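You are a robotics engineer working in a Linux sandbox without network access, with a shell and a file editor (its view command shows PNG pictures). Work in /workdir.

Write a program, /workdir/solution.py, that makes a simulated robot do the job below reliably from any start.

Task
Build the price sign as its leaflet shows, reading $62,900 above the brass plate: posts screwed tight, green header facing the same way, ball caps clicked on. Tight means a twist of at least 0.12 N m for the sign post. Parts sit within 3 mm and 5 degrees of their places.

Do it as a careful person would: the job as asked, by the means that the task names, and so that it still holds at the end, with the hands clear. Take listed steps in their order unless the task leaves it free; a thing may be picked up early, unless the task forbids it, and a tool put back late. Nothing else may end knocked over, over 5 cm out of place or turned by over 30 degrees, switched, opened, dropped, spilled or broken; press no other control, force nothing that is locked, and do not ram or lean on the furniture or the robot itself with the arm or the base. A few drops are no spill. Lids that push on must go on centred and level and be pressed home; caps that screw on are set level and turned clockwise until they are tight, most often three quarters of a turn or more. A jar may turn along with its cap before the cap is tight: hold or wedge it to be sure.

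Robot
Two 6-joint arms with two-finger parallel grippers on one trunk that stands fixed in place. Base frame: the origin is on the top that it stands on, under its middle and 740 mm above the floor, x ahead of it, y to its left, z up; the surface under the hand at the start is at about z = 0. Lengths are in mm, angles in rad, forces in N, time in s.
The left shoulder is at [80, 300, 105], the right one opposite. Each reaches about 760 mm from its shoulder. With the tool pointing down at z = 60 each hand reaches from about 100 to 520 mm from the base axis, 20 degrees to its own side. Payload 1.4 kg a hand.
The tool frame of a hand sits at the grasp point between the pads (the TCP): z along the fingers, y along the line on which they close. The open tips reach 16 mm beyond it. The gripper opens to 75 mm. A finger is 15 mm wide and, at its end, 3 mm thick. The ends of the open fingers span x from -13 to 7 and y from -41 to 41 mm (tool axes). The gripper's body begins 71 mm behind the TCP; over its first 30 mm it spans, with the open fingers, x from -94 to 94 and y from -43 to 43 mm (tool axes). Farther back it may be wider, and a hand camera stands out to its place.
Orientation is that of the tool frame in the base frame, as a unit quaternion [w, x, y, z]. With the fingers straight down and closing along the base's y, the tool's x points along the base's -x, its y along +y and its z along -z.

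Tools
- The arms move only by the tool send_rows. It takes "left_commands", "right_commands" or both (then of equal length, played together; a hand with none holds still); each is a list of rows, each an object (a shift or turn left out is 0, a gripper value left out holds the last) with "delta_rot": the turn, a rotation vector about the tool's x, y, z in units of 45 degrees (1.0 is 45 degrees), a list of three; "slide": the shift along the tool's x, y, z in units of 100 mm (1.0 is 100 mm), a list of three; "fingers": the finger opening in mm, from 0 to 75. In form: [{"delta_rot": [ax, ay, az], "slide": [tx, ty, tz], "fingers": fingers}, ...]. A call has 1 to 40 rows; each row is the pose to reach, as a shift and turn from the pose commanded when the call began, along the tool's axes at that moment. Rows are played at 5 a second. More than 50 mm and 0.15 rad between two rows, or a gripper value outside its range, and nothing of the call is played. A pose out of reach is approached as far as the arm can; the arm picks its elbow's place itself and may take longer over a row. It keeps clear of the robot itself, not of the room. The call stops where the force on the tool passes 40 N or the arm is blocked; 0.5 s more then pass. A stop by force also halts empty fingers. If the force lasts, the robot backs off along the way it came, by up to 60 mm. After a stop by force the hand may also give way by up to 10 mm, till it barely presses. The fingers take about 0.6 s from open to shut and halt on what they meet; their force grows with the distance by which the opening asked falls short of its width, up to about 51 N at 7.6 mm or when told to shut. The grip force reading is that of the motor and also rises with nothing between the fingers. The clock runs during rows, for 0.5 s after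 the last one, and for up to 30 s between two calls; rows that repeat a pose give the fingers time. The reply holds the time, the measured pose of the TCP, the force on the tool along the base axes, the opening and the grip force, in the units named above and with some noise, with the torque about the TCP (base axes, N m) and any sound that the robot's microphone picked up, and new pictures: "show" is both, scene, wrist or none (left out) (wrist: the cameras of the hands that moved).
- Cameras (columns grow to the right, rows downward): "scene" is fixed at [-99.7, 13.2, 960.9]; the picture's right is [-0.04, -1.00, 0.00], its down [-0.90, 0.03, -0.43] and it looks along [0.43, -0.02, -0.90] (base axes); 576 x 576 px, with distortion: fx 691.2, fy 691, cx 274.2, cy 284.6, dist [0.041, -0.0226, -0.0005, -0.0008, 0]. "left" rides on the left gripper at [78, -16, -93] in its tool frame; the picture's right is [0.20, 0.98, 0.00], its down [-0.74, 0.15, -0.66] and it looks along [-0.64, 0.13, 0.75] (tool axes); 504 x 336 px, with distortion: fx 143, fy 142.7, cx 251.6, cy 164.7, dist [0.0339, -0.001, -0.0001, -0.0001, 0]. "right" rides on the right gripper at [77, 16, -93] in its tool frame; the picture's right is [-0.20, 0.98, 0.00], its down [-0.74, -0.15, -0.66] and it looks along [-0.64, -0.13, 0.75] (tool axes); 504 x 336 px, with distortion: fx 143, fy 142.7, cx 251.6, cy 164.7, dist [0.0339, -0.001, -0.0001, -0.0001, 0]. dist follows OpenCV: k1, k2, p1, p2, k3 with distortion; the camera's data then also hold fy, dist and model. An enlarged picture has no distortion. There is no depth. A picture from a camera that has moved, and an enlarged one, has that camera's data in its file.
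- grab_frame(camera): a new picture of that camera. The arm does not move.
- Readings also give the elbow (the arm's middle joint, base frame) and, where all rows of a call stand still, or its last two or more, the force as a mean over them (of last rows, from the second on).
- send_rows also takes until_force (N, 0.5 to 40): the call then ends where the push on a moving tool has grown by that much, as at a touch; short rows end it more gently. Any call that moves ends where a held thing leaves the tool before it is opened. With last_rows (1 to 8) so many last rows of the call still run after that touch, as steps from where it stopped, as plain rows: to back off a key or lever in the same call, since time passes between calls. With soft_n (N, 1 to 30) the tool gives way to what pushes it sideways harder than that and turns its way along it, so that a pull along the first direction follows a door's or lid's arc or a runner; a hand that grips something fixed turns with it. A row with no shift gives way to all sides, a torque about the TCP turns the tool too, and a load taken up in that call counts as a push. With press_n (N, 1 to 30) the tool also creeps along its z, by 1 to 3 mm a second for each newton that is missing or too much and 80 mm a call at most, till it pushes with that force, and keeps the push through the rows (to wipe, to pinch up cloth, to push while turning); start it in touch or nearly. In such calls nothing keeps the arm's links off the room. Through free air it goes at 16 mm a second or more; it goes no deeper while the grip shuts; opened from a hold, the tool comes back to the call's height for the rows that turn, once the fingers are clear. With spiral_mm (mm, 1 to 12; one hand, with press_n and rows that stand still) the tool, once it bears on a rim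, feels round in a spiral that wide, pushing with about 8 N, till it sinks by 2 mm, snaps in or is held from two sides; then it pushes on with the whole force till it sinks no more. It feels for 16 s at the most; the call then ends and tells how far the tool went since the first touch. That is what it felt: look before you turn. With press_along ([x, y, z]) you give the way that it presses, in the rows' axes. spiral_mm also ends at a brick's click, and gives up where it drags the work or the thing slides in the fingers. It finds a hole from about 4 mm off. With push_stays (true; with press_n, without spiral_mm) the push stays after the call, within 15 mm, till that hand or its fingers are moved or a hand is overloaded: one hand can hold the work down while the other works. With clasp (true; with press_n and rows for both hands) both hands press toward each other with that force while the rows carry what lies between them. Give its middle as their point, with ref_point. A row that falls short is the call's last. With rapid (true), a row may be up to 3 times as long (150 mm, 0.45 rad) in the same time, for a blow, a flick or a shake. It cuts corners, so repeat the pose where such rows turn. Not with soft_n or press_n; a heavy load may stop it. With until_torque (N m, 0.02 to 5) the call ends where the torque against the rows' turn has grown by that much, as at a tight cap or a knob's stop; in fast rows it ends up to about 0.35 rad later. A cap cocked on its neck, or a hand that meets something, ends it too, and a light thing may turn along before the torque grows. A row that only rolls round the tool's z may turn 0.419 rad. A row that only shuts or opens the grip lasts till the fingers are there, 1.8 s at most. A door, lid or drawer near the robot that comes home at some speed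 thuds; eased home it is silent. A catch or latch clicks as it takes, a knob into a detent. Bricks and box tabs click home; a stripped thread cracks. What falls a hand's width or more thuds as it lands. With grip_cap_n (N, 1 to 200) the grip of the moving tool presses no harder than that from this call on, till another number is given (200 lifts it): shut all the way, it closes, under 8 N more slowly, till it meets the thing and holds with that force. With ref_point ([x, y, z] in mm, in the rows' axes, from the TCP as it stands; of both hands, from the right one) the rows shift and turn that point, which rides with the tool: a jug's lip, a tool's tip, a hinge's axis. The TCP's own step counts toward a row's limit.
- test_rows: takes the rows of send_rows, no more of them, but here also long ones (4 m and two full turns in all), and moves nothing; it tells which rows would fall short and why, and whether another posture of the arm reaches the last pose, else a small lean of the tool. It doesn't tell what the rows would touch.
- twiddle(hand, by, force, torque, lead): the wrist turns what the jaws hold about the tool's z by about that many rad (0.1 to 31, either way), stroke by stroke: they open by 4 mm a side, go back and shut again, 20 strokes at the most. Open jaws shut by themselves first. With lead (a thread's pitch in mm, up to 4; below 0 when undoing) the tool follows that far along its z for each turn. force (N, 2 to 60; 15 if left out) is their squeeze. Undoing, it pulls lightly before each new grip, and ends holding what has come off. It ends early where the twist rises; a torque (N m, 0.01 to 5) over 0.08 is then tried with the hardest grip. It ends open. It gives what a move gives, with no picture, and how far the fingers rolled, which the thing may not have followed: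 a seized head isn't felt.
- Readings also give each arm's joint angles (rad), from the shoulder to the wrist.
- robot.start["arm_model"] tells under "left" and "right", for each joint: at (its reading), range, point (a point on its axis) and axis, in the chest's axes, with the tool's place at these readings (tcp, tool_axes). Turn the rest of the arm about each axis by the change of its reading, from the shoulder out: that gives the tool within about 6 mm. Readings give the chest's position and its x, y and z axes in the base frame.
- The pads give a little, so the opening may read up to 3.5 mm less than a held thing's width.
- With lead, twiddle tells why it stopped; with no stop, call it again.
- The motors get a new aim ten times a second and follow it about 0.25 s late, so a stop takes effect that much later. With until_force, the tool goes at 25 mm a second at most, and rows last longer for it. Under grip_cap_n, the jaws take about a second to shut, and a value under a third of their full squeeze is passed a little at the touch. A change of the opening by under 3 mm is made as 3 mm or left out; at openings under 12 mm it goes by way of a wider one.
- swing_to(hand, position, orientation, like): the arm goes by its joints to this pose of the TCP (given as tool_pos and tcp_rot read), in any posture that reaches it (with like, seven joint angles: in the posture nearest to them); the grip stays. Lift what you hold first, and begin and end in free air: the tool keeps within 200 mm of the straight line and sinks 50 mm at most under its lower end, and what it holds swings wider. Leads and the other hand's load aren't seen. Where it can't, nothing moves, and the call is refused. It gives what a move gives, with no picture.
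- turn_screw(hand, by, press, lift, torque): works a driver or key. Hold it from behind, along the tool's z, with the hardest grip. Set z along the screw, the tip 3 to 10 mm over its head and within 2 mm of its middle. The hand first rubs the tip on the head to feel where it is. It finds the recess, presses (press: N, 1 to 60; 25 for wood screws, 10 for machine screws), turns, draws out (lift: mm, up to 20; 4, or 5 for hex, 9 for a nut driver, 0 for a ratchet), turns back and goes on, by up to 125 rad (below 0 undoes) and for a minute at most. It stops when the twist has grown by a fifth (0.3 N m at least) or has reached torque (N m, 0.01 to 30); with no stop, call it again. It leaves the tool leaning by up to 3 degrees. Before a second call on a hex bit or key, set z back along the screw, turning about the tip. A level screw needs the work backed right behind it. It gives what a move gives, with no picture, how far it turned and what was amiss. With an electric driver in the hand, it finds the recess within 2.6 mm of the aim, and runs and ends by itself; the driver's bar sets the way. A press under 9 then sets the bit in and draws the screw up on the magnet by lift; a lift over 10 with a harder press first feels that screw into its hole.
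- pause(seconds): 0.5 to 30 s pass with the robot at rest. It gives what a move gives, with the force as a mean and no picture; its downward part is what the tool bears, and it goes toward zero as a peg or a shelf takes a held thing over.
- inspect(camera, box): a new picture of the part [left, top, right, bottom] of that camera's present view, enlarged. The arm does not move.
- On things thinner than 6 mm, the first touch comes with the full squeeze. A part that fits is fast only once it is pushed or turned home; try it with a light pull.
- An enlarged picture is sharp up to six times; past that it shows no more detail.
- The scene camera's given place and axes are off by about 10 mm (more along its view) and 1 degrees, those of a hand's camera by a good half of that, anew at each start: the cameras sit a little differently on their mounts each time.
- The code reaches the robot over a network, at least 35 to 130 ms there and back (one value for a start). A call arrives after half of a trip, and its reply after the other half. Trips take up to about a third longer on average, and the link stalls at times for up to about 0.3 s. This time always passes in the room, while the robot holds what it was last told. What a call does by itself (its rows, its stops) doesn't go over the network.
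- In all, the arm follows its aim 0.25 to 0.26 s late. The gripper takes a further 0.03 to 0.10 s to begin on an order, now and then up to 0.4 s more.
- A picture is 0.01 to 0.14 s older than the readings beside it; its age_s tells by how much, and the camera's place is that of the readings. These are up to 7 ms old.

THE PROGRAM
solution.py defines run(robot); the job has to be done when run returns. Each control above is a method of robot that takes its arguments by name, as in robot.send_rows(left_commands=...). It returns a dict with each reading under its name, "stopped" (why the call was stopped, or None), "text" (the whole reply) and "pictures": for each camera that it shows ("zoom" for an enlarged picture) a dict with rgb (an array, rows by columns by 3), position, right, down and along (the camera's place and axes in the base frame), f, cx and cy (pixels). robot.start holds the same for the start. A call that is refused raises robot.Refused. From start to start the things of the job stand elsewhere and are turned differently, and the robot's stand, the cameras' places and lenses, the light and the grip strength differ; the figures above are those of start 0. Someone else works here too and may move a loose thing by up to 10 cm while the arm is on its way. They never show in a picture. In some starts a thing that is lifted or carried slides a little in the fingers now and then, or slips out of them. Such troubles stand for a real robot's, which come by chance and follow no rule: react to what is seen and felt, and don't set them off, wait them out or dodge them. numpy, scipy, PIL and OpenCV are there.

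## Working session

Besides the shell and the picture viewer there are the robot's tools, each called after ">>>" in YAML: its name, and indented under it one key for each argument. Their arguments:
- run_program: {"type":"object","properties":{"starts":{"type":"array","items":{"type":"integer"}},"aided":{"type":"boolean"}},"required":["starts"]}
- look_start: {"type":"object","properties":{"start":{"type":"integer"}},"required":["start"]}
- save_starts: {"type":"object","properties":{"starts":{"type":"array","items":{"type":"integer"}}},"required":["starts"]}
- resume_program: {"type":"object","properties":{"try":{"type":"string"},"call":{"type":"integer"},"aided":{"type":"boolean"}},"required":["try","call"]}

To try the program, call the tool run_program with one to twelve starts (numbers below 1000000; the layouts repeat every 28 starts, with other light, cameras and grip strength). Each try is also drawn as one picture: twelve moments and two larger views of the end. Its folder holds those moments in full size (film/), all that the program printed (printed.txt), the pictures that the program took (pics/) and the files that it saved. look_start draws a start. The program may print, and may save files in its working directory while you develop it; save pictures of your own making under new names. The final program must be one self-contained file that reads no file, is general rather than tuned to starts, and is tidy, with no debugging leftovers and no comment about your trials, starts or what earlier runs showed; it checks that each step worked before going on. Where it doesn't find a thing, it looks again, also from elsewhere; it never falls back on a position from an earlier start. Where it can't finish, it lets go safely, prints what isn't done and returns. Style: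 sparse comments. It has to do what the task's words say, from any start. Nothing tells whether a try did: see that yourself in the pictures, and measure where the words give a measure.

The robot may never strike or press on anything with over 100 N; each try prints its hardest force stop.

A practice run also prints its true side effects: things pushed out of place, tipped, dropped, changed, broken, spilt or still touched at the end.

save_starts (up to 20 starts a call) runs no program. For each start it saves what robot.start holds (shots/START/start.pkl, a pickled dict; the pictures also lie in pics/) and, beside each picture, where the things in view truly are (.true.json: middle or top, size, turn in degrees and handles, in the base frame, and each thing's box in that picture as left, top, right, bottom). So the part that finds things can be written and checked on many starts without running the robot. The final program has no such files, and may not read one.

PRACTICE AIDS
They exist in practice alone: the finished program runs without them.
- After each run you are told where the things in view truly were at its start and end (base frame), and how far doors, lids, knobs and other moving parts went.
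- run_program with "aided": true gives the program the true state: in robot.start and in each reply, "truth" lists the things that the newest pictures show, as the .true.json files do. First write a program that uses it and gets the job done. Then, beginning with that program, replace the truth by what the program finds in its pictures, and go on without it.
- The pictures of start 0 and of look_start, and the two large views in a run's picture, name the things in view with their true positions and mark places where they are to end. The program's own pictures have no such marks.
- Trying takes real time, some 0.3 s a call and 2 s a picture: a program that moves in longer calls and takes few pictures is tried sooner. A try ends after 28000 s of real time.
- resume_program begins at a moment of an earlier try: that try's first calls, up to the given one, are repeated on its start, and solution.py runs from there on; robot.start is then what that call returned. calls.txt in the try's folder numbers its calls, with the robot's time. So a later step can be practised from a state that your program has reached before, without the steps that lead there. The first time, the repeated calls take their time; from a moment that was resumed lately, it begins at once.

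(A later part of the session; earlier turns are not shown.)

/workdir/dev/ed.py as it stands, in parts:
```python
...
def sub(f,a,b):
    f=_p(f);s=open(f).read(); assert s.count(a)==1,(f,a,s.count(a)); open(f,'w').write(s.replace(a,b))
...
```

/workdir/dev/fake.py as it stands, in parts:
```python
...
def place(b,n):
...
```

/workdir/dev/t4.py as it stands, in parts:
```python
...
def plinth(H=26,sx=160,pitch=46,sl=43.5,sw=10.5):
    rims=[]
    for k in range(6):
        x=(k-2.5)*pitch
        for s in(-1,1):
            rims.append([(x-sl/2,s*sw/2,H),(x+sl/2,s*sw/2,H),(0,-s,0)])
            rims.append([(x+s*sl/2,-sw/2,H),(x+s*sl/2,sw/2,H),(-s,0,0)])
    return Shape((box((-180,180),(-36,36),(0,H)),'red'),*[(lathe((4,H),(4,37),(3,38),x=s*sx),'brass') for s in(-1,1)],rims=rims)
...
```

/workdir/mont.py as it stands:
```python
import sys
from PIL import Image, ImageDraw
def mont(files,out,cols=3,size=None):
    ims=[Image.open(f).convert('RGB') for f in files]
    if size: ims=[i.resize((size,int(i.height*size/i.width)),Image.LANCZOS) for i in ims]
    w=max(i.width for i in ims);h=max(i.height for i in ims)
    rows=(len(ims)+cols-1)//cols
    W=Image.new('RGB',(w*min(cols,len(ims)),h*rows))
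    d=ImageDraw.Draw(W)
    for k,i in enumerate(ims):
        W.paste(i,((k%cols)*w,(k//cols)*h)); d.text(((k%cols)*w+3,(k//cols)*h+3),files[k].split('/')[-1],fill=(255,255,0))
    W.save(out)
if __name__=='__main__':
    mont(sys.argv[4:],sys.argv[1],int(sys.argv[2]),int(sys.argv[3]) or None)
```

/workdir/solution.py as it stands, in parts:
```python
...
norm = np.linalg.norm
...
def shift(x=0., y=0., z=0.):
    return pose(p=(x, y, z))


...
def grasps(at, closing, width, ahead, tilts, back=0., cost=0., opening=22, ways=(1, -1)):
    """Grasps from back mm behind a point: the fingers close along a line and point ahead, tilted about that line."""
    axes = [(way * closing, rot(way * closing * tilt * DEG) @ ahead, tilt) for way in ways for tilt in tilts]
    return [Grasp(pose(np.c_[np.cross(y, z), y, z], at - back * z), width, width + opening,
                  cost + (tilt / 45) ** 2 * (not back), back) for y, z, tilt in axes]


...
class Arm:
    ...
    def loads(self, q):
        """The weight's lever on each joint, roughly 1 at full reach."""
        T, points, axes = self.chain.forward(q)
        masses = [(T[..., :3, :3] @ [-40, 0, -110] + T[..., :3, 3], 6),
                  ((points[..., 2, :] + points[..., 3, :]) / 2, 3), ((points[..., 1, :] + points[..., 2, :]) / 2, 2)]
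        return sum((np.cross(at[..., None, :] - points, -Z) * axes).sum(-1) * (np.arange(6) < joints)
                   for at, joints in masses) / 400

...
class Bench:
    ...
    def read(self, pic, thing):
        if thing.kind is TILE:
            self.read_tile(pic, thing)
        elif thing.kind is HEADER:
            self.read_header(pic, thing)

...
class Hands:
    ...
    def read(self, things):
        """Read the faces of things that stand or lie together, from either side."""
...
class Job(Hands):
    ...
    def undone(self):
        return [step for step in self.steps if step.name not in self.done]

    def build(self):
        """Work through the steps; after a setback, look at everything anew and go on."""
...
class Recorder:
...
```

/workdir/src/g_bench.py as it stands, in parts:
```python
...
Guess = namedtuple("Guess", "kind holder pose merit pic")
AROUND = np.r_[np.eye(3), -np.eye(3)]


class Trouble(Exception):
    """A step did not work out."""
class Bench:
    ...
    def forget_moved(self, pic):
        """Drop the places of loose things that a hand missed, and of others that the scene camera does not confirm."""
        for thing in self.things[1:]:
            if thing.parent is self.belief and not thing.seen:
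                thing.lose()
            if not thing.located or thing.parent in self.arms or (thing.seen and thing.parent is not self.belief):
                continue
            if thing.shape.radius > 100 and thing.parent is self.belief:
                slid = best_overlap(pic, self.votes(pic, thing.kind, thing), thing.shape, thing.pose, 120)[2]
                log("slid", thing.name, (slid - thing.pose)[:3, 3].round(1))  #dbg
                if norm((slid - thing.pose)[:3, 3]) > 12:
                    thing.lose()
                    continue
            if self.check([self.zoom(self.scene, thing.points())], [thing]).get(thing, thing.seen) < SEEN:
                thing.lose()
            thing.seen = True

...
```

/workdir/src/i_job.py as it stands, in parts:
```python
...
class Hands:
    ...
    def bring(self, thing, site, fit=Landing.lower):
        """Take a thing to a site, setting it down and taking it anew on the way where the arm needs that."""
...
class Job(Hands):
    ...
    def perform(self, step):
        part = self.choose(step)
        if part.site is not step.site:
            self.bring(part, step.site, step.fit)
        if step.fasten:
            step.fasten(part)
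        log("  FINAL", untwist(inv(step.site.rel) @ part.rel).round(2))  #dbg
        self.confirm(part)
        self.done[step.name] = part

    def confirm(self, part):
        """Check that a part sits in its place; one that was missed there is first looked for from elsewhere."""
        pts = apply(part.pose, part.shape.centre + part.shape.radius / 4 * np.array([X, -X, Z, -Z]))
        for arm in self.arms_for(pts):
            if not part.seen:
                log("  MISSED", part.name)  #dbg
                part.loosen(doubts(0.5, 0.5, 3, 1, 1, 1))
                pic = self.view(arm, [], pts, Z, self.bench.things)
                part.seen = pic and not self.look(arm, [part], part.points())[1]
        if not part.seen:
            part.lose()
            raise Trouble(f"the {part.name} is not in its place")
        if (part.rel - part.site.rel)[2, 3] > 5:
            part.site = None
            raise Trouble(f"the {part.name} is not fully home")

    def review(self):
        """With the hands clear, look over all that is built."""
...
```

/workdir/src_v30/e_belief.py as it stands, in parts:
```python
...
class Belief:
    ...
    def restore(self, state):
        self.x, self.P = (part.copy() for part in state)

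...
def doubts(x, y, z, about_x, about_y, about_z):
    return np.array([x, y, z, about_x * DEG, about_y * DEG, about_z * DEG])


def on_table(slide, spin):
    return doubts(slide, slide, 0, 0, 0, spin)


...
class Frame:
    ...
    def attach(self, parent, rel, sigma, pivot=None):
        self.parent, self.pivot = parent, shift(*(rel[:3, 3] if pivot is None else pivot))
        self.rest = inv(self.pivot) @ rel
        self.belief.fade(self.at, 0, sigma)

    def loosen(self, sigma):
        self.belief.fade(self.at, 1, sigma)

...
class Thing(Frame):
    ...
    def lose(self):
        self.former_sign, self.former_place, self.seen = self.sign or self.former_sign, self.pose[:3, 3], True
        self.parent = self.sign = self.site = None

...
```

```bash
cd /workdir && ls dev; cat dev/dbg.py; cat dev/d1.py; cat build.py; grep -n "" runs/030_start265/calls.txt | sed -n '598,606p' | cut -c1-140;  grep -n "" runs/030_start262/calls.txt | sed -n '650,657p' | cut -c1-140
```

```text
arm.pkl
base.py
c1.py
c2.py
c3.py
d1.py
d10.py
d11.py
d2.py
d3.py
d4.py
d5.py
d6.py
d7.py
d8.py
d9.py
dbg.py
e1.py
e10.py
e11.py
e12.py
e2.py
e3.py
e4.py
e5.py
e6.py
e7.py
e8.py
e9.py
ed.py
ev.py
f2.py
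f3.py
f4.py
f5.py
f6.py
f7.py
f8.py
fake.py
fing.pkl
g1.py
h1.py
h2.py
h3.py
h4.py
h5.py
ins.py
k1.py
k2.py
kin.py
lib.py
mv.py
ok.py
p1.py
p2.py
p3.py
pv.py
pv2.py
pv3.py
pvall.sh
q1.py
q2.py
q3.py
q4.py
q5.py
q6.py
q7.py
r1.py
r2.py
replay.py
rp.py
s1.py
skip.py
sl.py
sn.py
st.py
stop.py
t1.py
t10.py
t11.py
t12.py
t13.py
t14.py
t15.py
t16.py
t17.py
t18.py
t19.py
t2.py
t20.py
t21.py
t22.py
t23.py
t24.py
t25.py
t26.py
t27.py
t28.py
t29.py
t3.py
t30.py
t31.py
t32.py
t4.py
t5.py
t6.py
t7.py
t8.py
t9.py
tr.py
tt.py


import pickle, time, traceback
np.set_printoptions(precision=2, suppress=True, linewidth=200)
_LOG = []
_N = [0]


_JOB, _REC, _TR = [], [], [0]
_init = Hands.__init__
def _keep(self, robot):
    _init(self, robot); _JOB.append(self)
Hands.__init__ = _keep


def dump(name):
    J = _JOB[-1]; b = J.bench
    nm = lambda p: None if p is None else 'w' if p is b.belief else ('a', b.arms.index(p)) if p in b.arms else ('t', b.things.index(p))
    S = dict(start=b.robot.start, state=b.belief.state(), sides=b.sides, i=_REC and _REC[-1].n, truth=_REC and _REC[-1].truth,
             done={k: b.things.index(v) for k, v in J.done.items()},
             frames=[(nm(t.parent), t.pivot, t.rest, t.sign, t.former_sign, t.former_place, t.grasp) for t in b.things],
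             arms=[(a.read, a.read_q, a.load, a.gap, a.angles, a.barred, a.held and b.things.index(a.held)) for a in b.arms])
    pickle.dump(S, open(name, "wb"))


def log(*a):
    if a and a[0] == "TROUBLE":
        _TR[0] += 1; a = (*a, "#%d" % _TR[0])
        dump("st%d.pkl" % _TR[0])
    with open("log.txt", "a") as f:
        print(*a, file=f)


def snap(pictures, things, bench):
    for pic in pictures:
        im = (255 * (np.clip(pic.rgb, 0, 255) / 255) ** .7).astype('u1')[..., ::-1].copy()
        C = inv(pic.pose)
        for t in things:
            T = C @ t.pose
            for m, p, _, o in t.shape.contours(inv(T)[:3, 3], 2.):
                q = apply(T, p); q = q[q[:, 2] > 5]
                u = pic.project(q).round().astype(int)
                u = u[(u >= 0).all(1) & (u[:, 0] < im.shape[1]) & (u[:, 1] < im.shape[0])]; im[u[:, 1], u[:, 0]] = (255, 255, 0)
        cv2.putText(im, str(_N[0]), (3, 16), 0, .55, (0, 255, 255), 2)
        cv2.imwrite("s%03d.jpg" % _N[0], im, [cv2.IMWRITE_JPEG_QUALITY, 92]); log("  snap", _N[0], pic.camera.name); _N[0] += 1


class Recorder:
    def __init__(self, robot):
        self.robot, self.start, self.Refused, self.n = robot, robot.start, robot.Refused, 0
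        self.truth = None; _REC.append(self)
        self.file = open("rec.pkl", "wb"); pickle.dump(robot.start, self.file)

    def __getattr__(self, name):
        def call(**kw):
            self.n += 1
            try:
                r = getattr(self.robot, name)(**kw)
            except self.robot.Refused as e:
                pickle.dump((name, kw, str(e)), self.file); log("REFUSED", name, e); raise
            pickle.dump((name, kw, r), self.file); self.file.flush(); self.truth = r.get("truth") or self.truth
            if name not in ("inspect", "grab_frame"):
                text = r["text"]
                extra = [l for l in text.split("\n") if not l.startswith(("left_", "right_", "clock", "chest"))]
                log("   #%d" % self.n, name, " ".join(extra)[:400])
            return r
        return call
DROPS = {"tile": .6, "post": .7, "cap": .7, "header": 1.}
LAST = 11


class Dropper:
    """Practice only: lets the held thing go in the middle of a carry."""
    def __init__(self, robot):
        self.robot, self.start, self.Refused, self.armed = robot, robot.start, robot.Refused, None

    def __getattr__(self, name):
        return getattr(self.robot, name)

    def send_rows(self, **kw):
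        key = "left_commands" if "left_commands" in kw else "right_commands"
        if not self.armed:
            return self.robot.send_rows(**kw)
        n, width = self.armed
        rows = [dict(r) for r in kw[key]]
        n = min(n, len(rows) - 2)
        self.armed = None
        for r in rows[n:]:
            r["fingers"] = width + 14
        self.robot.send_rows(**{key: rows[:n + 3]})
        reply = dict(self.robot.send_rows(**{key: [{"fingers": 0}] * 3}))
        reply["stopped"] = "forced drop"
        return reply


def run(robot):
    robot = Dropper(Recorder(robot))
    job = Job(robot)
    dice = np.random.default_rng(int(abs(robot.start["left_tool_pos"][2]) * 10))
    travel, dropped = job.travel, set()

    def travel2(arm, goal, *a, **k):
        t = arm.held
        if t and id(t) not in dropped:
            dropped.add(id(t))
            if dice.uniform() < DROPS[t.name]:
                robot.armed = int(dice.integers(1, 7)), arm.gap
        return travel(arm, goal, *a, **k)

    examine = job.examine

    def examine2(t):
        n0 = _N[0]
        examine(t)
        tr = [x for x in _REC[-1].truth or [] if t.name in x["name"]]
        if t.located and tr:
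            c = apply(t.pose, t.shape.centre)
            x = min(tr, key=lambda x: norm(c - x["centre"]))
            log("EXAMINED", t.name, c.round(), "off", (c - x["centre"]).round(), "tilt", round(np.arccos(t.pose[2, 2]) / DEG), x["tilt"], t.sign, "snaps", n0, _N[0])
        else:
            log("EXAMINED", t.name, "located" if t.located else "rejected", "snaps", n0, _N[0])

    job.examine = examine2
    job.wake()
    job.prepare()
    job.travel = travel2
    calibrate = job.calibrate
    job.calibrate = lambda arm: None
    for step in job.steps[:LAST]:
        log("STEP", step.name)
        for attempt in range(4):
            try:
                if attempt:
                    job.back_off()
                    if attempt > 1:
                        job.empty_hands()
                    job.prepare()
                job.perform(step)
                print(step.name, "ok", attempt) if attempt else None
                break
            except (Trouble, robot.Refused) as trouble:
                log("TROUBLE", trouble)
                if "forced" not in str(trouble):
                    print(" ", str(trouble)[:70])
            except Exception:
                traceback.print_exc()
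                break
        else:
            print(step.name, "FAILED")
            log("FAILED")
            if "tile" not in step.name:
                break
        job.back_off()
        job.empty_hands()
    job.finish()
import sys,glob,re
src=''.join(open(f).read() for f in sorted(glob.glob('/workdir/src/[a-z]_*.py')))
if len(sys.argv)>1 and sys.argv[1]=='final':
    src=''.join(l for l in src.splitlines(True) if not l.rstrip().endswith('#dbg'))
else:
    src+=open('/workdir/dev/dbg.py').read()
    for f in sys.argv[1:]: src+='\n\n'+open(f).read()
compile(src,'s','exec');open('/workdir/solution.py','w').write(src);print(len(src.splitlines()),'lines')
598:598 713.0 s test_rows
599:599 717.0 s send_rows
600:600 719.4 s send_rows
601:601 719.5 s inspect
602:602 721.7 s pause
603:603 722.9 s send_rows
604:604 730.0 s send_rows
605:605 734.6 s send_rows
606:606 734.6 s grab_frame
650:650 821.9 s test_rows
651:651 822.0 s test_rows
652:652 822.2 s test_rows
653:653 825.1 s send_rows
654:654 826.9 s pause
655:655 831.9 s send_rows
656:656 832.0 s grab_frame
657:657 832.1 s inspect
```

```bash
cd /workdir && cat > dev/d12.py <<'E'
import base64, zlib
STATES = []
#STATES


def run(robot):
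    now = np.r_[robot.start["left_tool_pos"], robot.start["right_tool_pos"]]
    S = min((pickle.loads(zlib.decompress(base64.b64decode(s))) for s in STATES),
            key=lambda S: norm(np.r_[S["arms"][0][0][:3, 3], S["arms"][1][0][:3, 3]] - now))
    latest = robot.start
    robot = Recorder(robot)
    robot.start = S["start"]
    J = Job(robot); b = J.bench
    b.belief.restore(S["state"]); b.sides = S["sides"]
    for t, (p, t.pivot, t.rest, t.sign, t.former_sign, t.former_place, t.grasp) in zip(b.things, S["frames"]):
        t.parent = None if p is None else b.belief if p == "w" else (b.arms if p[0] == "a" else b.things)[p[1]]
    for a, v in zip(b.arms, S["arms"]):
        a.read, a.read_q, a.load, a.gap, a.angles, a.barred, h = v; a.cache = None; a.held = h and b.things[h]; a.aim = a.read
        a.least_gap = a.held.kind.grasps[a.held.grasp].width - 5 if a.held else 0
        for s, f in a.fingers.items(): f.attach(a, shift(y=s * a.gap / 2), 0)
    J.done = {k: b.things[v] for k, v in S["done"].items()}
    for step in J.steps:
        if step.name in J.done: J.done[step.name].site = step.site
    J.front_known, J.wake = True, lambda: None
    for stage in (J.build, J.finish):
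        try:
            stage()
        except Exception:
            traceback.print_exc()
    print("undone", [s.name for s in J.undone()])
E
cat > dev/mkres.py <<'E'
import sys,base64,zlib,os
s=open('/workdir/dev/d12.py').read().replace('#STATES',''.join('STATES.append(%r)\n'%base64.b64encode(zlib.compress(open(f'/workdir/runs/{n}.pkl','rb').read())) for n in sys.argv[1:]))
open('/workdir/v/res.py','w').write(s);os.system('cd /workdir && python3 build.py v/res.py')
E
python3 dev/mkres.py 030_start265/st1 030_start262/st1; ls -la solution.py; grep -n "class Thing" -A32 src/e_belief.py
```

```text
2623 lines
-rw-r--r-- 1 agent agent 4284923 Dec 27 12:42 solution.py
172:class Thing(Frame):
173-    def __init__(self, belief, kind):
174-        super().__init__(belief)
175-        self.kind, self.shape, self.name = kind, kind.shape, kind.name
176-        self.sign = self.former_sign = self.former_place = self.grasp = self.site = None
177-        self.seen = True
178-
179-    def lose(self):
180-        self.former_sign, self.former_place, self.seen = self.sign or self.former_sign, self.pose[:3, 3], True
181-        self.parent = self.sign = self.site = None
182-
183-    def points(self):
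184-        return apply(self.pose, self.shape.pts)
185-
186-    def redefine(self, turned):
187-        """Relabel the sides of a symmetric thing."""
188-        self.rest = self.rest @ turned
189-
190-    def hides(self, T, eye, pts):
191-        back = inv(T)
192-        return self.shape.hides(apply(back, eye), apply(back, pts))
193-
194-
195-class Camera(Frame):
196-    """The scene camera, or the camera of an arm."""
197-
198-    def __init__(self, belief, name, shot, arm=None):
199-        super().__init__(belief)
200-        self.name, self.arm, self.table = name, arm, table_colour(shot["rgb"])
201-        self.mount = inv(arm.read) @ camera_pose(shot) if arm else camera_pose(shot)
202-        self.attach(arm or belief, self.mount, doubts(6, 6, 6, 0.6, 0.6, 0.6) if arm else doubts(10, 10, 16, 1, 1, 1))
203-        self.lens = Picture(shot, self)
```

>>> resume_program:
  try: "030_start265"
  call: 601

```text
start 265: the program ran to its end; ended at 2324 s after 782 calls; force stops 0; side effects: none; picture: runs/031_start265/film.png
truly, at the start (base frame, mm): sign plinth middle [221.0, 40.0, 19.0], turned -94.0 degrees; zero tile middle [320.0, 199.0, 38.0], turned -90.0 degrees; nine tile middle [320.0, 147.0, 38.0], turned -90.0 degrees; dollar tile middle [321.0, 43.0, 38.0], turned -90.0 degrees; two tile middle [321.0, -9.0, 38.0], turned -90.0 degrees; zero tile middle [321.0, -61.0, 38.0], turned -90.0 degrees; six tile middle [322.0, -165.0, 38.0], turned -90.0 degrees; sign header middle [390.0, 151.0, 40.0], turned 93.0 degrees; sign post middle [230.0, 298.0, 47.0], turned -77.0 degrees; sign post middle [335.0, -234.0, 47.0], turned -128.0 degrees; ball cap middle [97.0, 66.0, 12.0], turned -94.0 degrees; ball cap middle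 [48.0, -140.0, 12.0], turned 63.0 degrees; light bulb middle [370.0, 462.0, 38.0], turned -90.0 degrees; three tile middle [322.0, -113.0, 38.0], turned -90.0 degrees; light bulb middle [370.0, 510.0, 38.0], turned -90.0 degrees; five tile middle [321.0, 95.0, 38.0], turned -90.0 degrees
truly, at the end (base frame, mm): sign plinth middle [222.0, 40.0, 19.0], turned -94.0 degrees; zero tile middle [214.0, -77.0, 45.0], turned -94.0 degrees; nine tile middle [221.0, 16.0, 45.0], turned -94.0 degrees; dollar tile middle [230.0, 157.0, 45.0], turned -94.0 degrees; two tile middle [224.0, 63.0, 45.0], turned -94.0 degrees; zero tile middle [217.0, -31.0, 45.0], turned -94.0 degrees; six tile middle [226.0, 110.0, 45.0], turned -94.0 degrees; sign header middle [223.0, 40.0, 136.0], turned -94.0 degrees; sign post middle [234.0, 201.0, 73.0], turned -106.0 degrees; sign post middle [211.0, -122.0, 73.0], turned -86.0 degrees; ball cap middle [234.0, 201.0, 127.0], turned -64.0 degrees; ball cap middle [211.0, -122.0, 128.0], turned -81.0 degrees; reflector middle [235.0, 485.0, 20.0], turned -90.0 degrees; light bulb middle [370.0, 510.0, 38.0], turned -90.0 degrees; light bulb middle [370.0, 462.0, 38.0], turned -90.0 degrees; bulb block middle [370.0, 510.0, 9.0], turned -90.0 degrees
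Setback with 9 steps done: the left arm fell short
Setback with 9 steps done: the left arm fell short
Setback with 9 steps done: the cap turned in the fingers
Setback with 9 steps done: the left arm was stopped: stopped in row 5 (left hand): the held thing left the tool; the commanded pose is now the measured one
Setback with 10 steps done: the cap is not where it was
Setback with 10 steps done: the part was not found
Setback with 10 steps done: the part was not found
Setback with 10 steps done: the part was not found
Setback with 10 steps done: the part was not found
Setback with 10 steps done: the part was not found
Setback with 10 steps done: the part was not found
Setback with 10 steps done: the part was not found
undone ['right cap']
```

>>> resume_program:
  try: "030_start262"
  call: 653

```text
start 262: the program ran to its end; ended at 1104 s after 202 calls; force stops 0; side effects: none; picture: runs/032_start262/film.png
truly, at the start (base frame, mm): sign plinth middle [251.0, 39.0, 19.0], turned -90.0 degrees; zero tile middle [394.0, 174.0, 38.0], turned -97.0 degrees; nine tile middle [388.0, 123.0, 38.0], turned -97.0 degrees; dollar tile middle [375.0, 20.0, 38.0], turned -97.0 degrees; two tile middle [369.0, -32.0, 38.0], turned -97.0 degrees; zero tile middle [363.0, -84.0, 38.0], turned -97.0 degrees; six tile middle [350.0, -187.0, 38.0], turned -97.0 degrees; sign header middle [459.0, 40.0, 40.0], turned 89.0 degrees; sign post middle [362.0, 253.0, 47.0], turned -121.0 degrees; sign post middle [301.0, -310.0, 47.0], turned -58.0 degrees; ball cap middle [127.0, 63.0, 12.0], turned 92.0 degrees; ball cap middle [483.0, -292.0, 12.0], turned -117.0 degrees; light bulb middle [420.0, 462.0, 38.0], turned -90.0 degrees; three tile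 middle [356.0, -135.0, 38.0], turned -97.0 degrees; light bulb middle [420.0, 510.0, 38.0], turned -90.0 degrees; five tile middle [382.0, 71.0, 38.0], turned -97.0 degrees
truly, at the end (base frame, mm): sign plinth middle [250.0, 39.0, 19.0], turned -90.0 degrees; zero tile middle [249.0, -78.0, 45.0], turned -90.0 degrees; nine tile middle [249.0, 16.0, 45.0], turned -89.0 degrees; dollar tile middle [250.0, 157.0, 45.0], turned -90.0 degrees; two tile middle [249.0, 63.0, 45.0], turned -91.0 degrees; zero tile middle [249.0, -31.0, 45.0], turned -90.0 degrees; six tile middle [250.0, 110.0, 45.0], turned -90.0 degrees; sign header middle [250.0, 39.0, 136.0], turned -90.0 degrees; sign post middle [250.0, 201.0, 73.0], turned -134.0 degrees; sign post middle [249.0, -123.0, 73.0], turned -42.0 degrees; ball cap middle [250.0, 201.0, 127.0], turned 125.0 degrees; ball cap middle [249.0, -123.0, 127.0], turned 13.0 degrees; reflector middle [285.0, 485.0, 20.0], turned -90.0 degrees; bulb block middle [420.0, 510.0, 9.0], turned -90.0 degrees
undone []
```

```bash
cd /workdir && grep -nE "TROUBLE|STEP|PICK|PUT|SLIDE|DROPPED|BARRED|out of reach" runs/031_start265/log.txt | head -60 | cut -c1-200
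```

```text
116:STEP left cap
129:PICK cap None left 8 [ 73.3 -37.4  10.4]
139:   #47 send_rows left hand out of reach, approached as far as the arm can: row 1 (row 1: the arm would meet the robot's body; short by 5.0 mm and 0.017 rad) left joints allow a turn about the tool
142:TROUBLE the left arm fell short #1
257:STEP left cap
271:PICK cap None left 59 [ 73.2 -37.4  10.4]
292:   #98 send_rows left hand out of reach, approached as far as the arm can: row 4 (row 4: the arm would meet the robot's body; short by 8.0 mm and 0.0 rad) left joints allow a turn about the tool's
295:TROUBLE the left arm fell short #2
415:STEP left cap
431:PICK cap None left 60 [ 73.1 -37.2  10.4]
480:TROUBLE the cap turned in the fingers #3
617:STEP left cap
630:PICK cap None left 8 [330.4 301.2  10.4]
661:PUT cap left [228.4 204.9 107.8]
665:TROUBLE the left arm was stopped: stopped in row 5 (left hand): the held thing left the tool; the commanded pose is now the measured one #4
667:DROPPED cap
759:STEP left cap
773:PICK cap None left 7 [356.9 299.9  10.4]
806:PUT cap left [228.5 204.8 107.8]
1100:PICK cap None left 0 [228.8 205.8 111.3]
1135:STEP right cap
1148:PICK cap None right 9 [  52.9 -121.9   10.4]
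1187:PUT cap right [ 208.9 -117.3  107.8]
1402:PICK cap None right 0 [ 207.6 -113.1  112.2]
1419:TROUBLE the cap is not where it was #5
1585:STEP right cap
1586:TROUBLE the part was not found #6
1689:STEP right cap
1690:TROUBLE the part was not found #7
1800:STEP right cap
1801:TROUBLE the part was not found #8
1919:STEP right cap
1920:TROUBLE the part was not found #9
2084:STEP right cap
2085:TROUBLE the part was not found #10
2238:STEP right cap
2239:TROUBLE the part was not found #11
2356:STEP right cap
2357:TROUBLE the part was not found #12
```

```bash
cd /workdir && ls src; diff <(cat src_v30/*.py) <(cat src/*.py) | head -150
```

```text
a_geom.py
b_vision.py
c_chain.py
d_parts.py
e_belief.py
f_arm.py
g_bench.py
h_plan.py
i_job.py
597c597
< Grasp = namedtuple("Grasp", "pose width gap cost back")
---
> Grasp = namedtuple("Grasp", "pose width gap cost back slants")
614,615c614,618
< def grasps(at, closing, width, ahead, tilts, back=0., cost=0., opening=22, ways=(1, -1)):
<     """Grasps from back mm behind a point: the fingers close along a line and point ahead, tilted about that line."""
---
> def grasps(at, closing, width, ahead, tilts, back=0., cost=0., opening=22, ways=(1, -1), slants=(0,)):
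>     """Grasps from back mm behind a point: the fingers close along a line and point ahead, tilted about that line.
> 
>     On a lying part they may also be turned about the vertical by one of the slants.
>     """
618c621
<                   cost + (tilt / 45) ** 2 * (not back), back) for y, z, tilt in axes]
---
>                   cost + (tilt / 45) ** 2 * (not back), back, slants) for y, z, tilt in axes]
660c663
<     """By the ball; then by the ends."""
---
>     """By the ball and by the ends; then both in finer steps and with less opening, for tight spots."""
662c665,669
<     return grasps(BALL * Z, Y, 25, -Z, tilts, 7, ways=[1]) + grasps(18 * Z, Z, 36, X, [0], 9, 2)
---
>     finer = [s * tilt for tilt in range(37, 140, 6) for s in (-1, 1)]
>     return (grasps(BALL * Z, Y, 25, -Z, tilts, 7, 0, 22, [1], (0, -16, 16, -32, 32, -45, 45))
>             + grasps(18 * Z, Z, 36, X, [0], 9, 2, slants=(0, -16, 16))
>             + grasps(BALL * Z, Y, 25, -Z, finer, 8, SPARE, 14, [1], range(-35, 36, 7))
>             + grasps(18 * Z, Z, 36, X, (-5, 0, 5), 9, SPARE, 12, slants=range(-63, 64, 7)))
953c960
<         self.barred, self.missed, self.snapped = [], [], False
---
>         self.barred, self.missed, self.snapped, self.least_gap = [], [], False, 0
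1143,1144c1150,1151
<             aim = self.aim @ goal
<             if not self.send(between(np.eye(4), goal, 4) + [goal])["stopped"]:
---
>             aim, reply = self.aim @ goal, self.send(between(np.eye(4), goal, 4) + [goal])
>             if not (reply["stopped"] or fell_short(reply)):
1159c1166
<         return self.held is not None and self.gap < self.held.kind.grasps[self.held.grasp].width - 5
---
>         return self.held is not None and self.gap < self.least_gap
1335c1342,1344
<             free &= (y < np.where(np.abs(x) < 260, depth, 45)) & (np.abs(spots[:, 1]) < 520)
---
>             rolled = any(thing.kind.round and thing.former_place is not None for thing in self.things)
>             beside = np.abs(x) > (230 + np.maximum(y, 0) / 6 if rolled else 260)
>             free &= (y < np.where(beside, 170 if rolled else 45, depth)) & (np.abs(spots[:, 1]) < 520)
1409c1418
<         on_top = abs(spot[1]) < 520 and 0 < spot[0] < 620
---
>         on_top = abs(spot[1]) < 520 and 0 < spot[0] < 740
1599,1601c1608,1609
<         cost = cost + sum(5 * (np.abs(q - missed).max(-1) < 0.25) for missed in arm.missed)
<         for barred in arm.barred:
<             cost = np.where(np.abs(q - barred).max(-1) < 0.2, np.inf, cost)
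---
>         for failures, span, toll in ((arm.missed, 0.25, 5), (arm.barred, 0.2, 15), (arm.barred, 0.07, np.inf)):
>             cost = cost + sum(np.where(np.abs(q - failure).max(-1) < span, toll, 0) for failure in failures)
1607,1609c1615
<         askew = askew and thing.kind is CAP and T[2, 2] < 0.5
<         slants = np.array([0, -16, 16, -32, 32, -45, 45] if askew else [0]) * DEG
<         swings = [shift(z=BALL) @ turn(T[2, :3], slant) @ shift(z=-BALL) for slant in slants]
---
>         askew = askew and T[2, 2] < 0.5
1612c1618,1620
<             tool = inv(thing.rel) if held else grasp.pose
---
>             tool, centre = inv(thing.rel) if held else grasp.pose, apply(grasp.pose, grasp.back * Z)
>             slants = np.array(grasp.slants if askew else [0]) * DEG
>             swings = [shift(*centre) @ turn(T[2, :3], slant) @ shift(*-centre) for slant in slants]
2106a2115
>         """Shut the fingers; tells whether the thing lies in them as planned, which a loose cap need not."""
2109c2118,2119
<         if not grasp.width - 4.5 < arm.gap < grasp.width + 2:
---
>         as_planned = grasp.width - 4.5 < arm.gap < grasp.width + 2
>         if not (as_planned or thing.kind is CAP and thing.parent is self.bench.belief and arm.gap > 15):
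2111a2122,2123
>         arm.least_gap = grasp.width - 5 if as_planned else 10
>         return as_planned
2123c2135
<             self.close_on(thing, arm)
---
>             as_planned = self.close_on(thing, arm)
2135a2148,2150
>         if not as_planned:
>             self.set_down(arm)
>             raise Trouble(f"the {thing.name} turned in the fingers")
2159a2175
>             arm.missed.append(hold.stages[0])
2237,2238c2253,2254
<     def let_go(self, arm):
<         """Set down what a hand holds: upright on a free place or, failing that, as it hangs in the fingers."""
---
>     def set_down(self, arm):
>         """Lower a held thing on to a roomy place, as it hangs in the fingers; it then has to be found anew."""
2239a2256,2268
>         with contextlib.suppress(Trouble):
>             self.travel(arm, self.planner.clearing(arm))
>         for _ in range(5):
>             height = thing.points()[:, 2].min()
>             if height < 0 or arm.move(shift(z=-min(height + 4, 80)) @ arm.pose, 4, until_force=6)["stopped"]:
>                 break
>         thing.attach(self.bench.belief, thing.pose, on_table(3, 5))
>         arm.held = None
>         self.leave(thing, arm)
>         thing.lose()
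> 
>     def let_go(self, arm):
>         """Put what a hand holds aside, upright if that can be done."""
2242c2271
<             plan = Transfer(self.planner, thing).aside((arm, thing.grasp))
---
>             plan = Transfer(self.planner, arm.held).aside((arm, arm.held.grasp))
2247,2256c2276
<             with contextlib.suppress(Trouble):
<                 self.travel(arm, self.planner.clearing(arm))
<             for _ in range(5):
<                 height = thing.points()[:, 2].min()
<                 if height < 0 or arm.move(shift(z=-min(height + 4, 80)) @ arm.pose, 4, until_force=6)["stopped"]:
<                     break
<             thing.attach(self.bench.belief, thing.pose, on_table(3, 5))
<             arm.held = None
<             self.leave(thing, arm)
<             thing.lose()
---
>             self.set_down(arm)
```

```bash
cd /workdir && sed -n '1187,1215p' runs/031_start265/log.txt | grep -v "send_rows\|test_rows" | cut -c1-150; echo ...; sed -n '1215,1420p' runs/031_start265/log.txt | grep -E "^  left \[|snap|saw|rel|press (11|16|21|26)|heard|PICK|TROUBLE|RETRIED" | cut -c1-150
```

```text
PUT cap right [ 208.9 -117.3  107.8]
  route 5 39 lack 0 ends [14.4 15.6]
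  right 18 rows {} at [168.4 -92.4 267.5] F [0.6 0.  0.8] M [-0.04  0.02 -0.03] gap 22.9 None 1463.3
  right 18 rows {'show': 'wrist'} at [ 210.  -121.2  162.8] F [0.7 0.5 1.2] M [-0.03  0.03  0.05] gap 22.9 None 1467.5
  saw {'cap': 0.91, 'plinth': 0.84, 'rack': 0.47, 'header': 0.7}
  snap 120 right
  right 1 rows {} at [ 210.5 -122.8  160.8] F [0.5 0.5 0.9] M [-0.04  0.    0.  ] gap 22.9 None 1468.5
  err [ 0.47  0.32 -0.79] [ 0.05  0.12 -0.03]
  saw {'cap': 0.81, 'plinth': 0.59, 'rack': 1.0, 'header': 0.45}
  snap 121 right
  saw {'cap': 0.81, 'rack': 0.99, 'header': 0.42}
  snap 122 right
  saw {'plinth': 0.59}
  saw {'plinth': 0.74}
  saw {'plinth': 0.75}
  saw {'plinth': 0.57}
  RETRIED plinth 0.75 [0.59, 0.74, 0.75, 0.57] 4.7
  snap 123 right
  right 2 rows {'until_force': 20} at [ 209.7 -119.6  153.6] F [-0.3 -0.7  0.8] M [-0.03 -0.01  0.07] gap 22.9 None 1470.5
  err [-0.74 -0.24  0.07] [-0.12 -0.1  -0.46]
  saw {'cap': 0.73, 'plinth': 0.68, 'rack': 0.87, 'header': 0.46}
  snap 124 right
  right 2 rows {'until_force': 20} at [ 210.5 -118.9  148.8] F [-0.8 -0.5  0.7] M [-0.04  0.02  0.05] gap 22.9 None 1471.8
  err [ 0.67  0.5  -0.15] [ 0.01 -0.2  -0.26]
...
  saw {'cap': 0.69, 'plinth': 0.58, 'rack': 0.99, 'header': 0.46}
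  snap 125 right
  saw {'cap': 0.69, 'rack': 0.99, 'header': 0.53}
  snap 126 right
  saw {'plinth': 0.6}
  saw {'plinth': 0.65}
  saw {'plinth': 0.62}
  saw {'plinth': 0.61}
  RETRIED plinth 0.6 [0.6, 0.65, 0.62, 0.61] 0.3
  snap 127 right
  left [ 0.49  1.98 15.   -0.93] [0.5 0.9 1.8]
  left [ 1.17  2.85 15.33 -1.26] [0.7 1.7 2.5]
  left [ 0.02  1.02 14.58 -0.26] [0.3 0.2 1. ]
  left [ 0.29  0.31 14.56 -0.32] [0.1 0.4 0.2]
  left [ 0.17 -1.42 14.38 -0.1 ] [-0.4 -0.1 -1.4]
  left [-1.74 -0.48 14.38  0.26] [-0.  -1.8 -0.1]
  left [ 0.69 -0.26 14.52  0.14] [-0.1  0.6 -0.4]
  left [ 2.42 -0.29 14.56 -0.13] [-0.2  2.3 -0.8]
  left [-1.56  1.12 14.33  0.19] [ 0.4 -1.3  1.4]
  left [-1.46 -1.77 14.48 -0.05] [-0.4 -1.8 -1.4]
  left [ 0.01 -2.09  5.35  0.46] [-0.6 -0.4 -2. ]
  press 11 [-0.8 -0.4 -2.1]
  press 11 [-0.5 -0.3 -2.5]
  press 16 [-0.8 -0.5 -2.1]
  press 16 [-0.7 -0.5 -2.3]
  press 21 [-0.4 -0.4 -2.3]
  press 21 [-0.4 -0.3 -2.6]
  press 26 [-0.7 -0.2 -2.3]
  press 26 [-0.5 -0.2 -2.7]
  saw {'cap': 0.52, 'plinth': 0.66, 'rack': 0.99, 'header': 0.2}
  saw {'cap': 0.52, 'plinth': 0.69, 'rack': 1.0}
  snap 128 right
  saw {'plinth': 0.66, 'rack': 0.99, 'header': 0.2}
  saw {'plinth': 0.69, 'rack': 1.0}
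  snap 129 right
  saw {'cap': 0.54}
  saw {'cap': 0.79}
  RETRIED cap 0.79 [0.54, 0.79] 2.7
  snap 130 right
  left [ 2.04 -5.72  5.39 -2.31] [-1.7  0.8 -5.8]
  rel [-6.01 -0.86  5.39  0.    0.08 -0.04]
  left [ 2.04 -5.72  5.39 -2.31] [-1.7  0.8 -5.8]
  saw {'cap': 0.12, 'plinth': 0.63, 'rack': 0.91, 'post': 0.03, 'header': 0.35}
  saw {'cap': 0.12, 'plinth': 0.64, 'rack': 0.91, 'header': 0.35}
  saw {'plinth': 0.62, 'rack': 0.91, 'header': 0.35}
  saw {'plinth': 0.62, 'rack': 0.9}
  snap 131 right
PICK cap None right 0 [ 207.6 -113.1  112.2]
  saw {'cap': 0.11, 'plinth': 0.87, 'rack': 0.86, 'post': 0.15, 'header': 0.6}
  saw {'plinth': 0.87, 'rack': 0.86, 'post': 0.15, 'header': 0.6}
  saw {'plinth': 0.88, 'rack': 0.86, 'header': 0.6}
  snap 132 right
  saw {'cap': 0.09, 'plinth': 0.79, 'rack': 0.89, 'post': 0.18, 'header': 0.45}
  saw {'plinth': 0.79, 'rack': 0.89, 'post': 0.18, 'header': 0.47}
  saw {'plinth': 0.79, 'rack': 0.88, 'header': 0.52}
  snap 133 right
TROUBLE the cap is not where it was #5
```

```bash
cd /workdir && python3 mont.py v/a.png 3 500 $(sed -n '1187,1420p' runs/031_start265/log.txt | awk '/^  snap/{printf "runs/031_start265/s%03d.jpg\n",$2}' | tail -9)
```

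```text
(no output)
```

View /workdir/v/a.png

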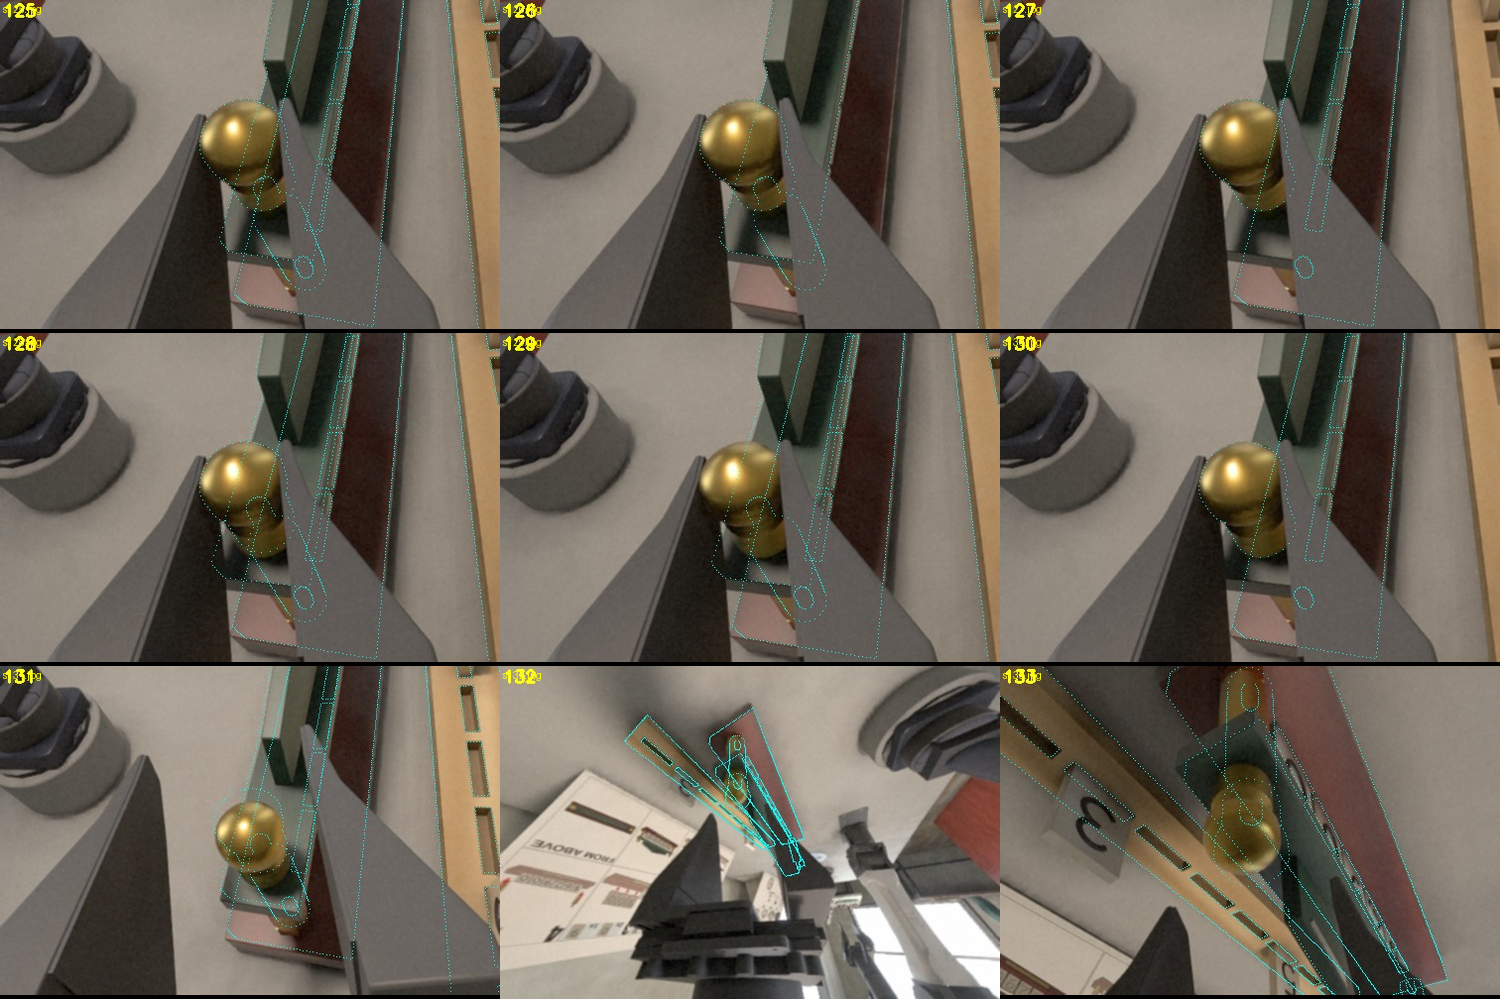

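```bash
cd /workdir && grep -h "RETRIED plinth\|RETRIED rack" runs/02[89]_*/log.txt runs/03*/log.txt | awk '$NF>1.5' | cut -c1-80; echo; grep -h "RETRIED plinth" runs/02[89]_*/log.txt runs/03*/log.txt | wc -l; echo header; grep -h "RETRIED header" runs/02[89]_*/log.txt runs/03*/log.txt | awk '$NF>1.5 && NF<10' | cut -c1-80; grep -n "^SEEN\|SEEN =\|SEEN," src/*.py | head -3; sed -n '/def put/,/self.leave(thing, arm)/p' src/i_job.py | tail -12; python3 dev/e7.py '030_*' 2>&1 | tail -12
```

```text
  RETRIED plinth 0.93 [0.16, 0.93] 1.9
  RETRIED plinth 0.92 [0.42, 0.92] 7.7
  RETRIED plinth 0.64 [0.29, 0.64, 0.6, 0.61] 5.1
  RETRIED plinth 0.98 [0.05, 0.98] 2.4
  RETRIED rack 0.85 [0.56, 0.85] 4.6
  RETRIED rack 0.96 [0.49, 0.96] 1.8
  RETRIED plinth 0.65 [0.44, 0.62, 0.61, 0.65] 5.8
  RETRIED plinth 0.91 [0.64, 0.91] 4.7
  RETRIED plinth 0.46 [0.18, 0.42, 0.46, 0.38] 10.6
  RETRIED plinth 0.96 [0.62, 0.96] 1.9
  RETRIED plinth 0.49 [0.31, 0.48, 0.48, 0.49] 13.5
  RETRIED plinth 0.73 [0.2, 0.71, 0.73, 0.73] 8.2
  RETRIED plinth 0.95 [0.04, 0.95] 2.3
  RETRIED rack 0.78 [0.62, 0.78] 1.7
  RETRIED plinth 0.9 [0.51, 0.9] 4.6
  RETRIED plinth 0.9 [0.27, 0.9] 4.9
  RETRIED rack 0.81 [0.61, 0.81] 4.5
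  RETRIED plinth 0.62 [0.08, 0.62, 0.62, 0.62] 1.7
  RETRIED plinth 1.0 [0.39, 1.0, 1.0, 1.0] 12.0
  RETRIED plinth 0.81 [0.07, 0.81, 0.81, 0.81] 6.8
  RETRIED plinth 1.0 [0.64, 1.0] 1.7
  RETRIED plinth 0.89 [0.08, 0.76, 0.89] 3.2
  RETRIED rack 0.92 [0.43, 0.93] 2.2
  RETRIED plinth 0.84 [0.48, 0.84] 5.0
  RETRIED plinth 0.77 [0.42, 0.77, 0.77, 0.77] 3.0
  RETRIED rack 0.92 [0.03, 0.92, 0.92, 0.92] 18.1
  RETRIED rack 0.82 [0.34, 0.82] 3.0
  RETRIED plinth 0.74 [0.51, 0.73, 0.74, 0.74] 1.6
  RETRIED rack 0.76 [0.41, 0.76, 0.72, 0.62] 3.3
  RETRIED plinth 0.79 [0.52, 0.79] 2.8
  RETRIED plinth 0.43 [0.43, 0.51, 0.51, 0.51] 1.8
  RETRIED plinth 0.98 [0.4, 0.98] 1.9
  RETRIED plinth 0.66 [0.34, 0.63, 0.66, 0.59] 2.4
  RETRIED plinth 0.79 [0.52, 0.79, 0.79, 0.79] 10.3
  RETRIED plinth 0.72 [0.47, 0.72, 0.72, 0.72] 3.5
  RETRIED plinth 0.75 [0.59, 0.74, 0.75, 0.57] 4.7

114
header
  RETRIED header 0.66 [0.42, 0.65, 0.66, 0.62] 2.8
  RETRIED header 0.64 [0.45, 0.64, 0.64, 0.64] 1.6
  RETRIED header 0.75 [0.56, 0.75] 1.6
  RETRIED header 0.47 [0.47, 0.6, 0.6, 0.6] 1.9
src/e_belief.py:5:SEEN, BIAS = 0.4, 0.8
src/g_bench.py:300:                fits.append((score, min(sorted(shares)[-2:]) > SEEN, thing, trial, belief.state()))
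            landing.look(may_have_slid=True)
        else:
            arm.missed.append(hold.stages[0])
            raise Trouble(f"the {thing.name} would not go into its place")
        log("  rel", untwist(inv(landing.seat()) @ thing.pose).round(2))  #dbg
        if site.entry:
            seat = shift(z=max(0, landing.height() - 1)) @ site.rel @ hold.spin
            thing.attach(site.anchor, seat, IN_SLOT + doubts(0, 0, 1, 0, 0, 0))
        else:
            thing.attach(bench.belief, shift(*landing.offset()[:2]) @ site.settled @ hold.spin, on_table(1.5, 2))
        arm.held, thing.site = None, site
        self.leave(thing, arm)
262 r free 7 read [1.6 1.1 1.9] true [ 0.5 -0.3  0.3] F [1.3 1.3 0.5]
262 r grip 6 read [-1.9 -0.8 -1.9] true [-0.5  0.1 -0.7] F [1.2 1.  0.4]
265 l free 6 read [ 1.9  3.2 -1. ] true [-0.5  0.1 -0.4] F [ 1.6 -1.   1.2]
265 l grip 6 read [-0.7 -2.7  1.3] true [ 1.5  0.  -0.5] F [ 1.2 -1.5  0. ]
265 r free 6 read [ 4.4 -0.4  4.1] true [ 0.  -0.   0.1] F [1.9 1.9 0.6]
265 r grip 6 read [-4.7  1.6 -4.5] true [-0.8  0.9 -0.3] F [ 1.5  2.2 -0.4]
267 l free 5 read [ 0.  -2.7 -4.5] true [-0.8  0.5  0.2] F [ 1.3 -1.   0.4]
267 l grip 6 read [0.6 3.1 4. ] true [ 0.8 -0.1 -0.6] F [ 2.3 -2.7 -0.2]
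267 r free 5 read [3.9 9.5 2.9] true [0.1 0.3 0.3] F [1.3 0.7 1. ]
267 r grip 6 read [-4.2 -8.3 -2.3] true [-0.3  0.1 -0. ] F [0.  0.8 0.2]
0 rms read [2.81 3.57 2.62] true [0.64 0.32 0.26] F [1.59 1.2  0.69]
0.1 rms read [2.47 3.4  2.66] true [0.88 0.43 0.4 ] F [1.84 1.58 0.21]
```

```bash
cd /workdir && python3 - <<'E'
exec(open('/workdir/dev/ed.py').read())
sub('g_bench', """        for thing in self.things[1:]:
            if thing.parent is self.belief and not thing.seen:
                thing.lose()
""", """        if self.plinth.located:
            self.plinth.loosen(NUDGED)
        for thing in self.things[1:]:
            if thing.parent is self.plinth and thing.site:
                continue
            if thing.parent is self.belief and not thing.seen:
                thing.lose()
""")
sub('g_bench', """AROUND = np.r_[np.eye(3), -np.eye(3)]
""", """AROUND, NUDGED = np.r_[np.eye(3), -np.eye(3)], on_table(3, 0.5)
""")
sub('i_job', """        if part.site is not step.site:
            self.bring(part, step.site, step.fit)
""", """        if part.site is step.site:
            self.look_again(part)
        else:
            self.bring(part, step.site, step.fit)
""")
sub('i_job', """    def confirm(self, part):
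        \"\"\"Check that a part sits in its place; one that was missed there is first looked for from elsewhere.\"\"\"
""", """    def look_again(self, part):
        \"\"\"Look from elsewhere for a part that was missed in its place.\"\"\"
""")
sub('i_job', """                part.loosen(doubts(0.5, 0.5, 3, 1, 1, 1))
""", """                part.loosen(doubts(0.5, 0.5, 3, 1, 1, 1))
                self.bench.plinth.loosen(NUDGED)
""")
sub('i_job', """            raise Trouble(f"the {part.name} is not in its place")
        if (part.rel""", """            raise Trouble(f"the {part.name} is not in its place")

    def confirm(self, part):
        \"\"\"Check that a part is in its place and fully home.\"\"\"
        self.look_again(part)
        if (part.rel""")
E
grep -n "def on_table" -A4 src/*.py; grep -n "def loosen" -A6 src/e_belief.py; python3 build.py && export OMP_NUM_THREADS=1 OPENBLAS_NUM_THREADS=1 && (timeout 280 python3 dev/fake.py "[12,0,21]" 2>&1 | tail -6 &  timeout 280 python3 dev/fake.py "[20,1,18]" 2>&1 | tail -6; wait)
```

```text
src/e_belief.py:126:def on_table(slide, spin):
src/e_belief.py-127-    return doubts(slide, slide, 0, 0, 0, spin)
src/e_belief.py-128-
src/e_belief.py-129-
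src/e_belief.py-130-IN_SLOT = doubts(0.4, 0.4, 0.3, 1.5, 0.3, 0.7)
150:    def loosen(self, sigma):
151-        self.belief.fade(self.at, 1, sigma)
152-
153-    @property
154-    def located(self):
155-        return self.parent is not None and self.parent.located
156-
2600 lines
12 tR6 tR0 tR6 tR0 tL5 tL5 tR6 tR1 pR0 pL0 hL9 hL10 cR10 cR20 cR6 sim 780 cpu 40
0 tL1 tR5 tR6 tL1 tR6 tL3 pL0 pR0 hR10 cL8 cR4 sim 633 cpu 37
21 tR6 tR6 tR5 tL1 tR5 tL1 pL0 pR0 hR1 hR8 cL8 cR12 cL4 sim 669 cpu 50
20 tR6 tR5 tR5 tL1 tR5 tL1 pL1 pL0 pR0 hR10 cL10 cL16 cL6 sim 652 cpu 44
1 tR6 tR0 tR0 tR6 tR0 tR8 tR0 tL5 tR5 tR1 pR0 pL0 hL3 hL8 cL6 cL10 cL6 sim 851 cpu 50
18 tR6 tR5 tR5 tL1 tL1 tR5 pL0 pR0 hR0 hR10 cL8 cR14 cL4 sim 668 cpu 40
```

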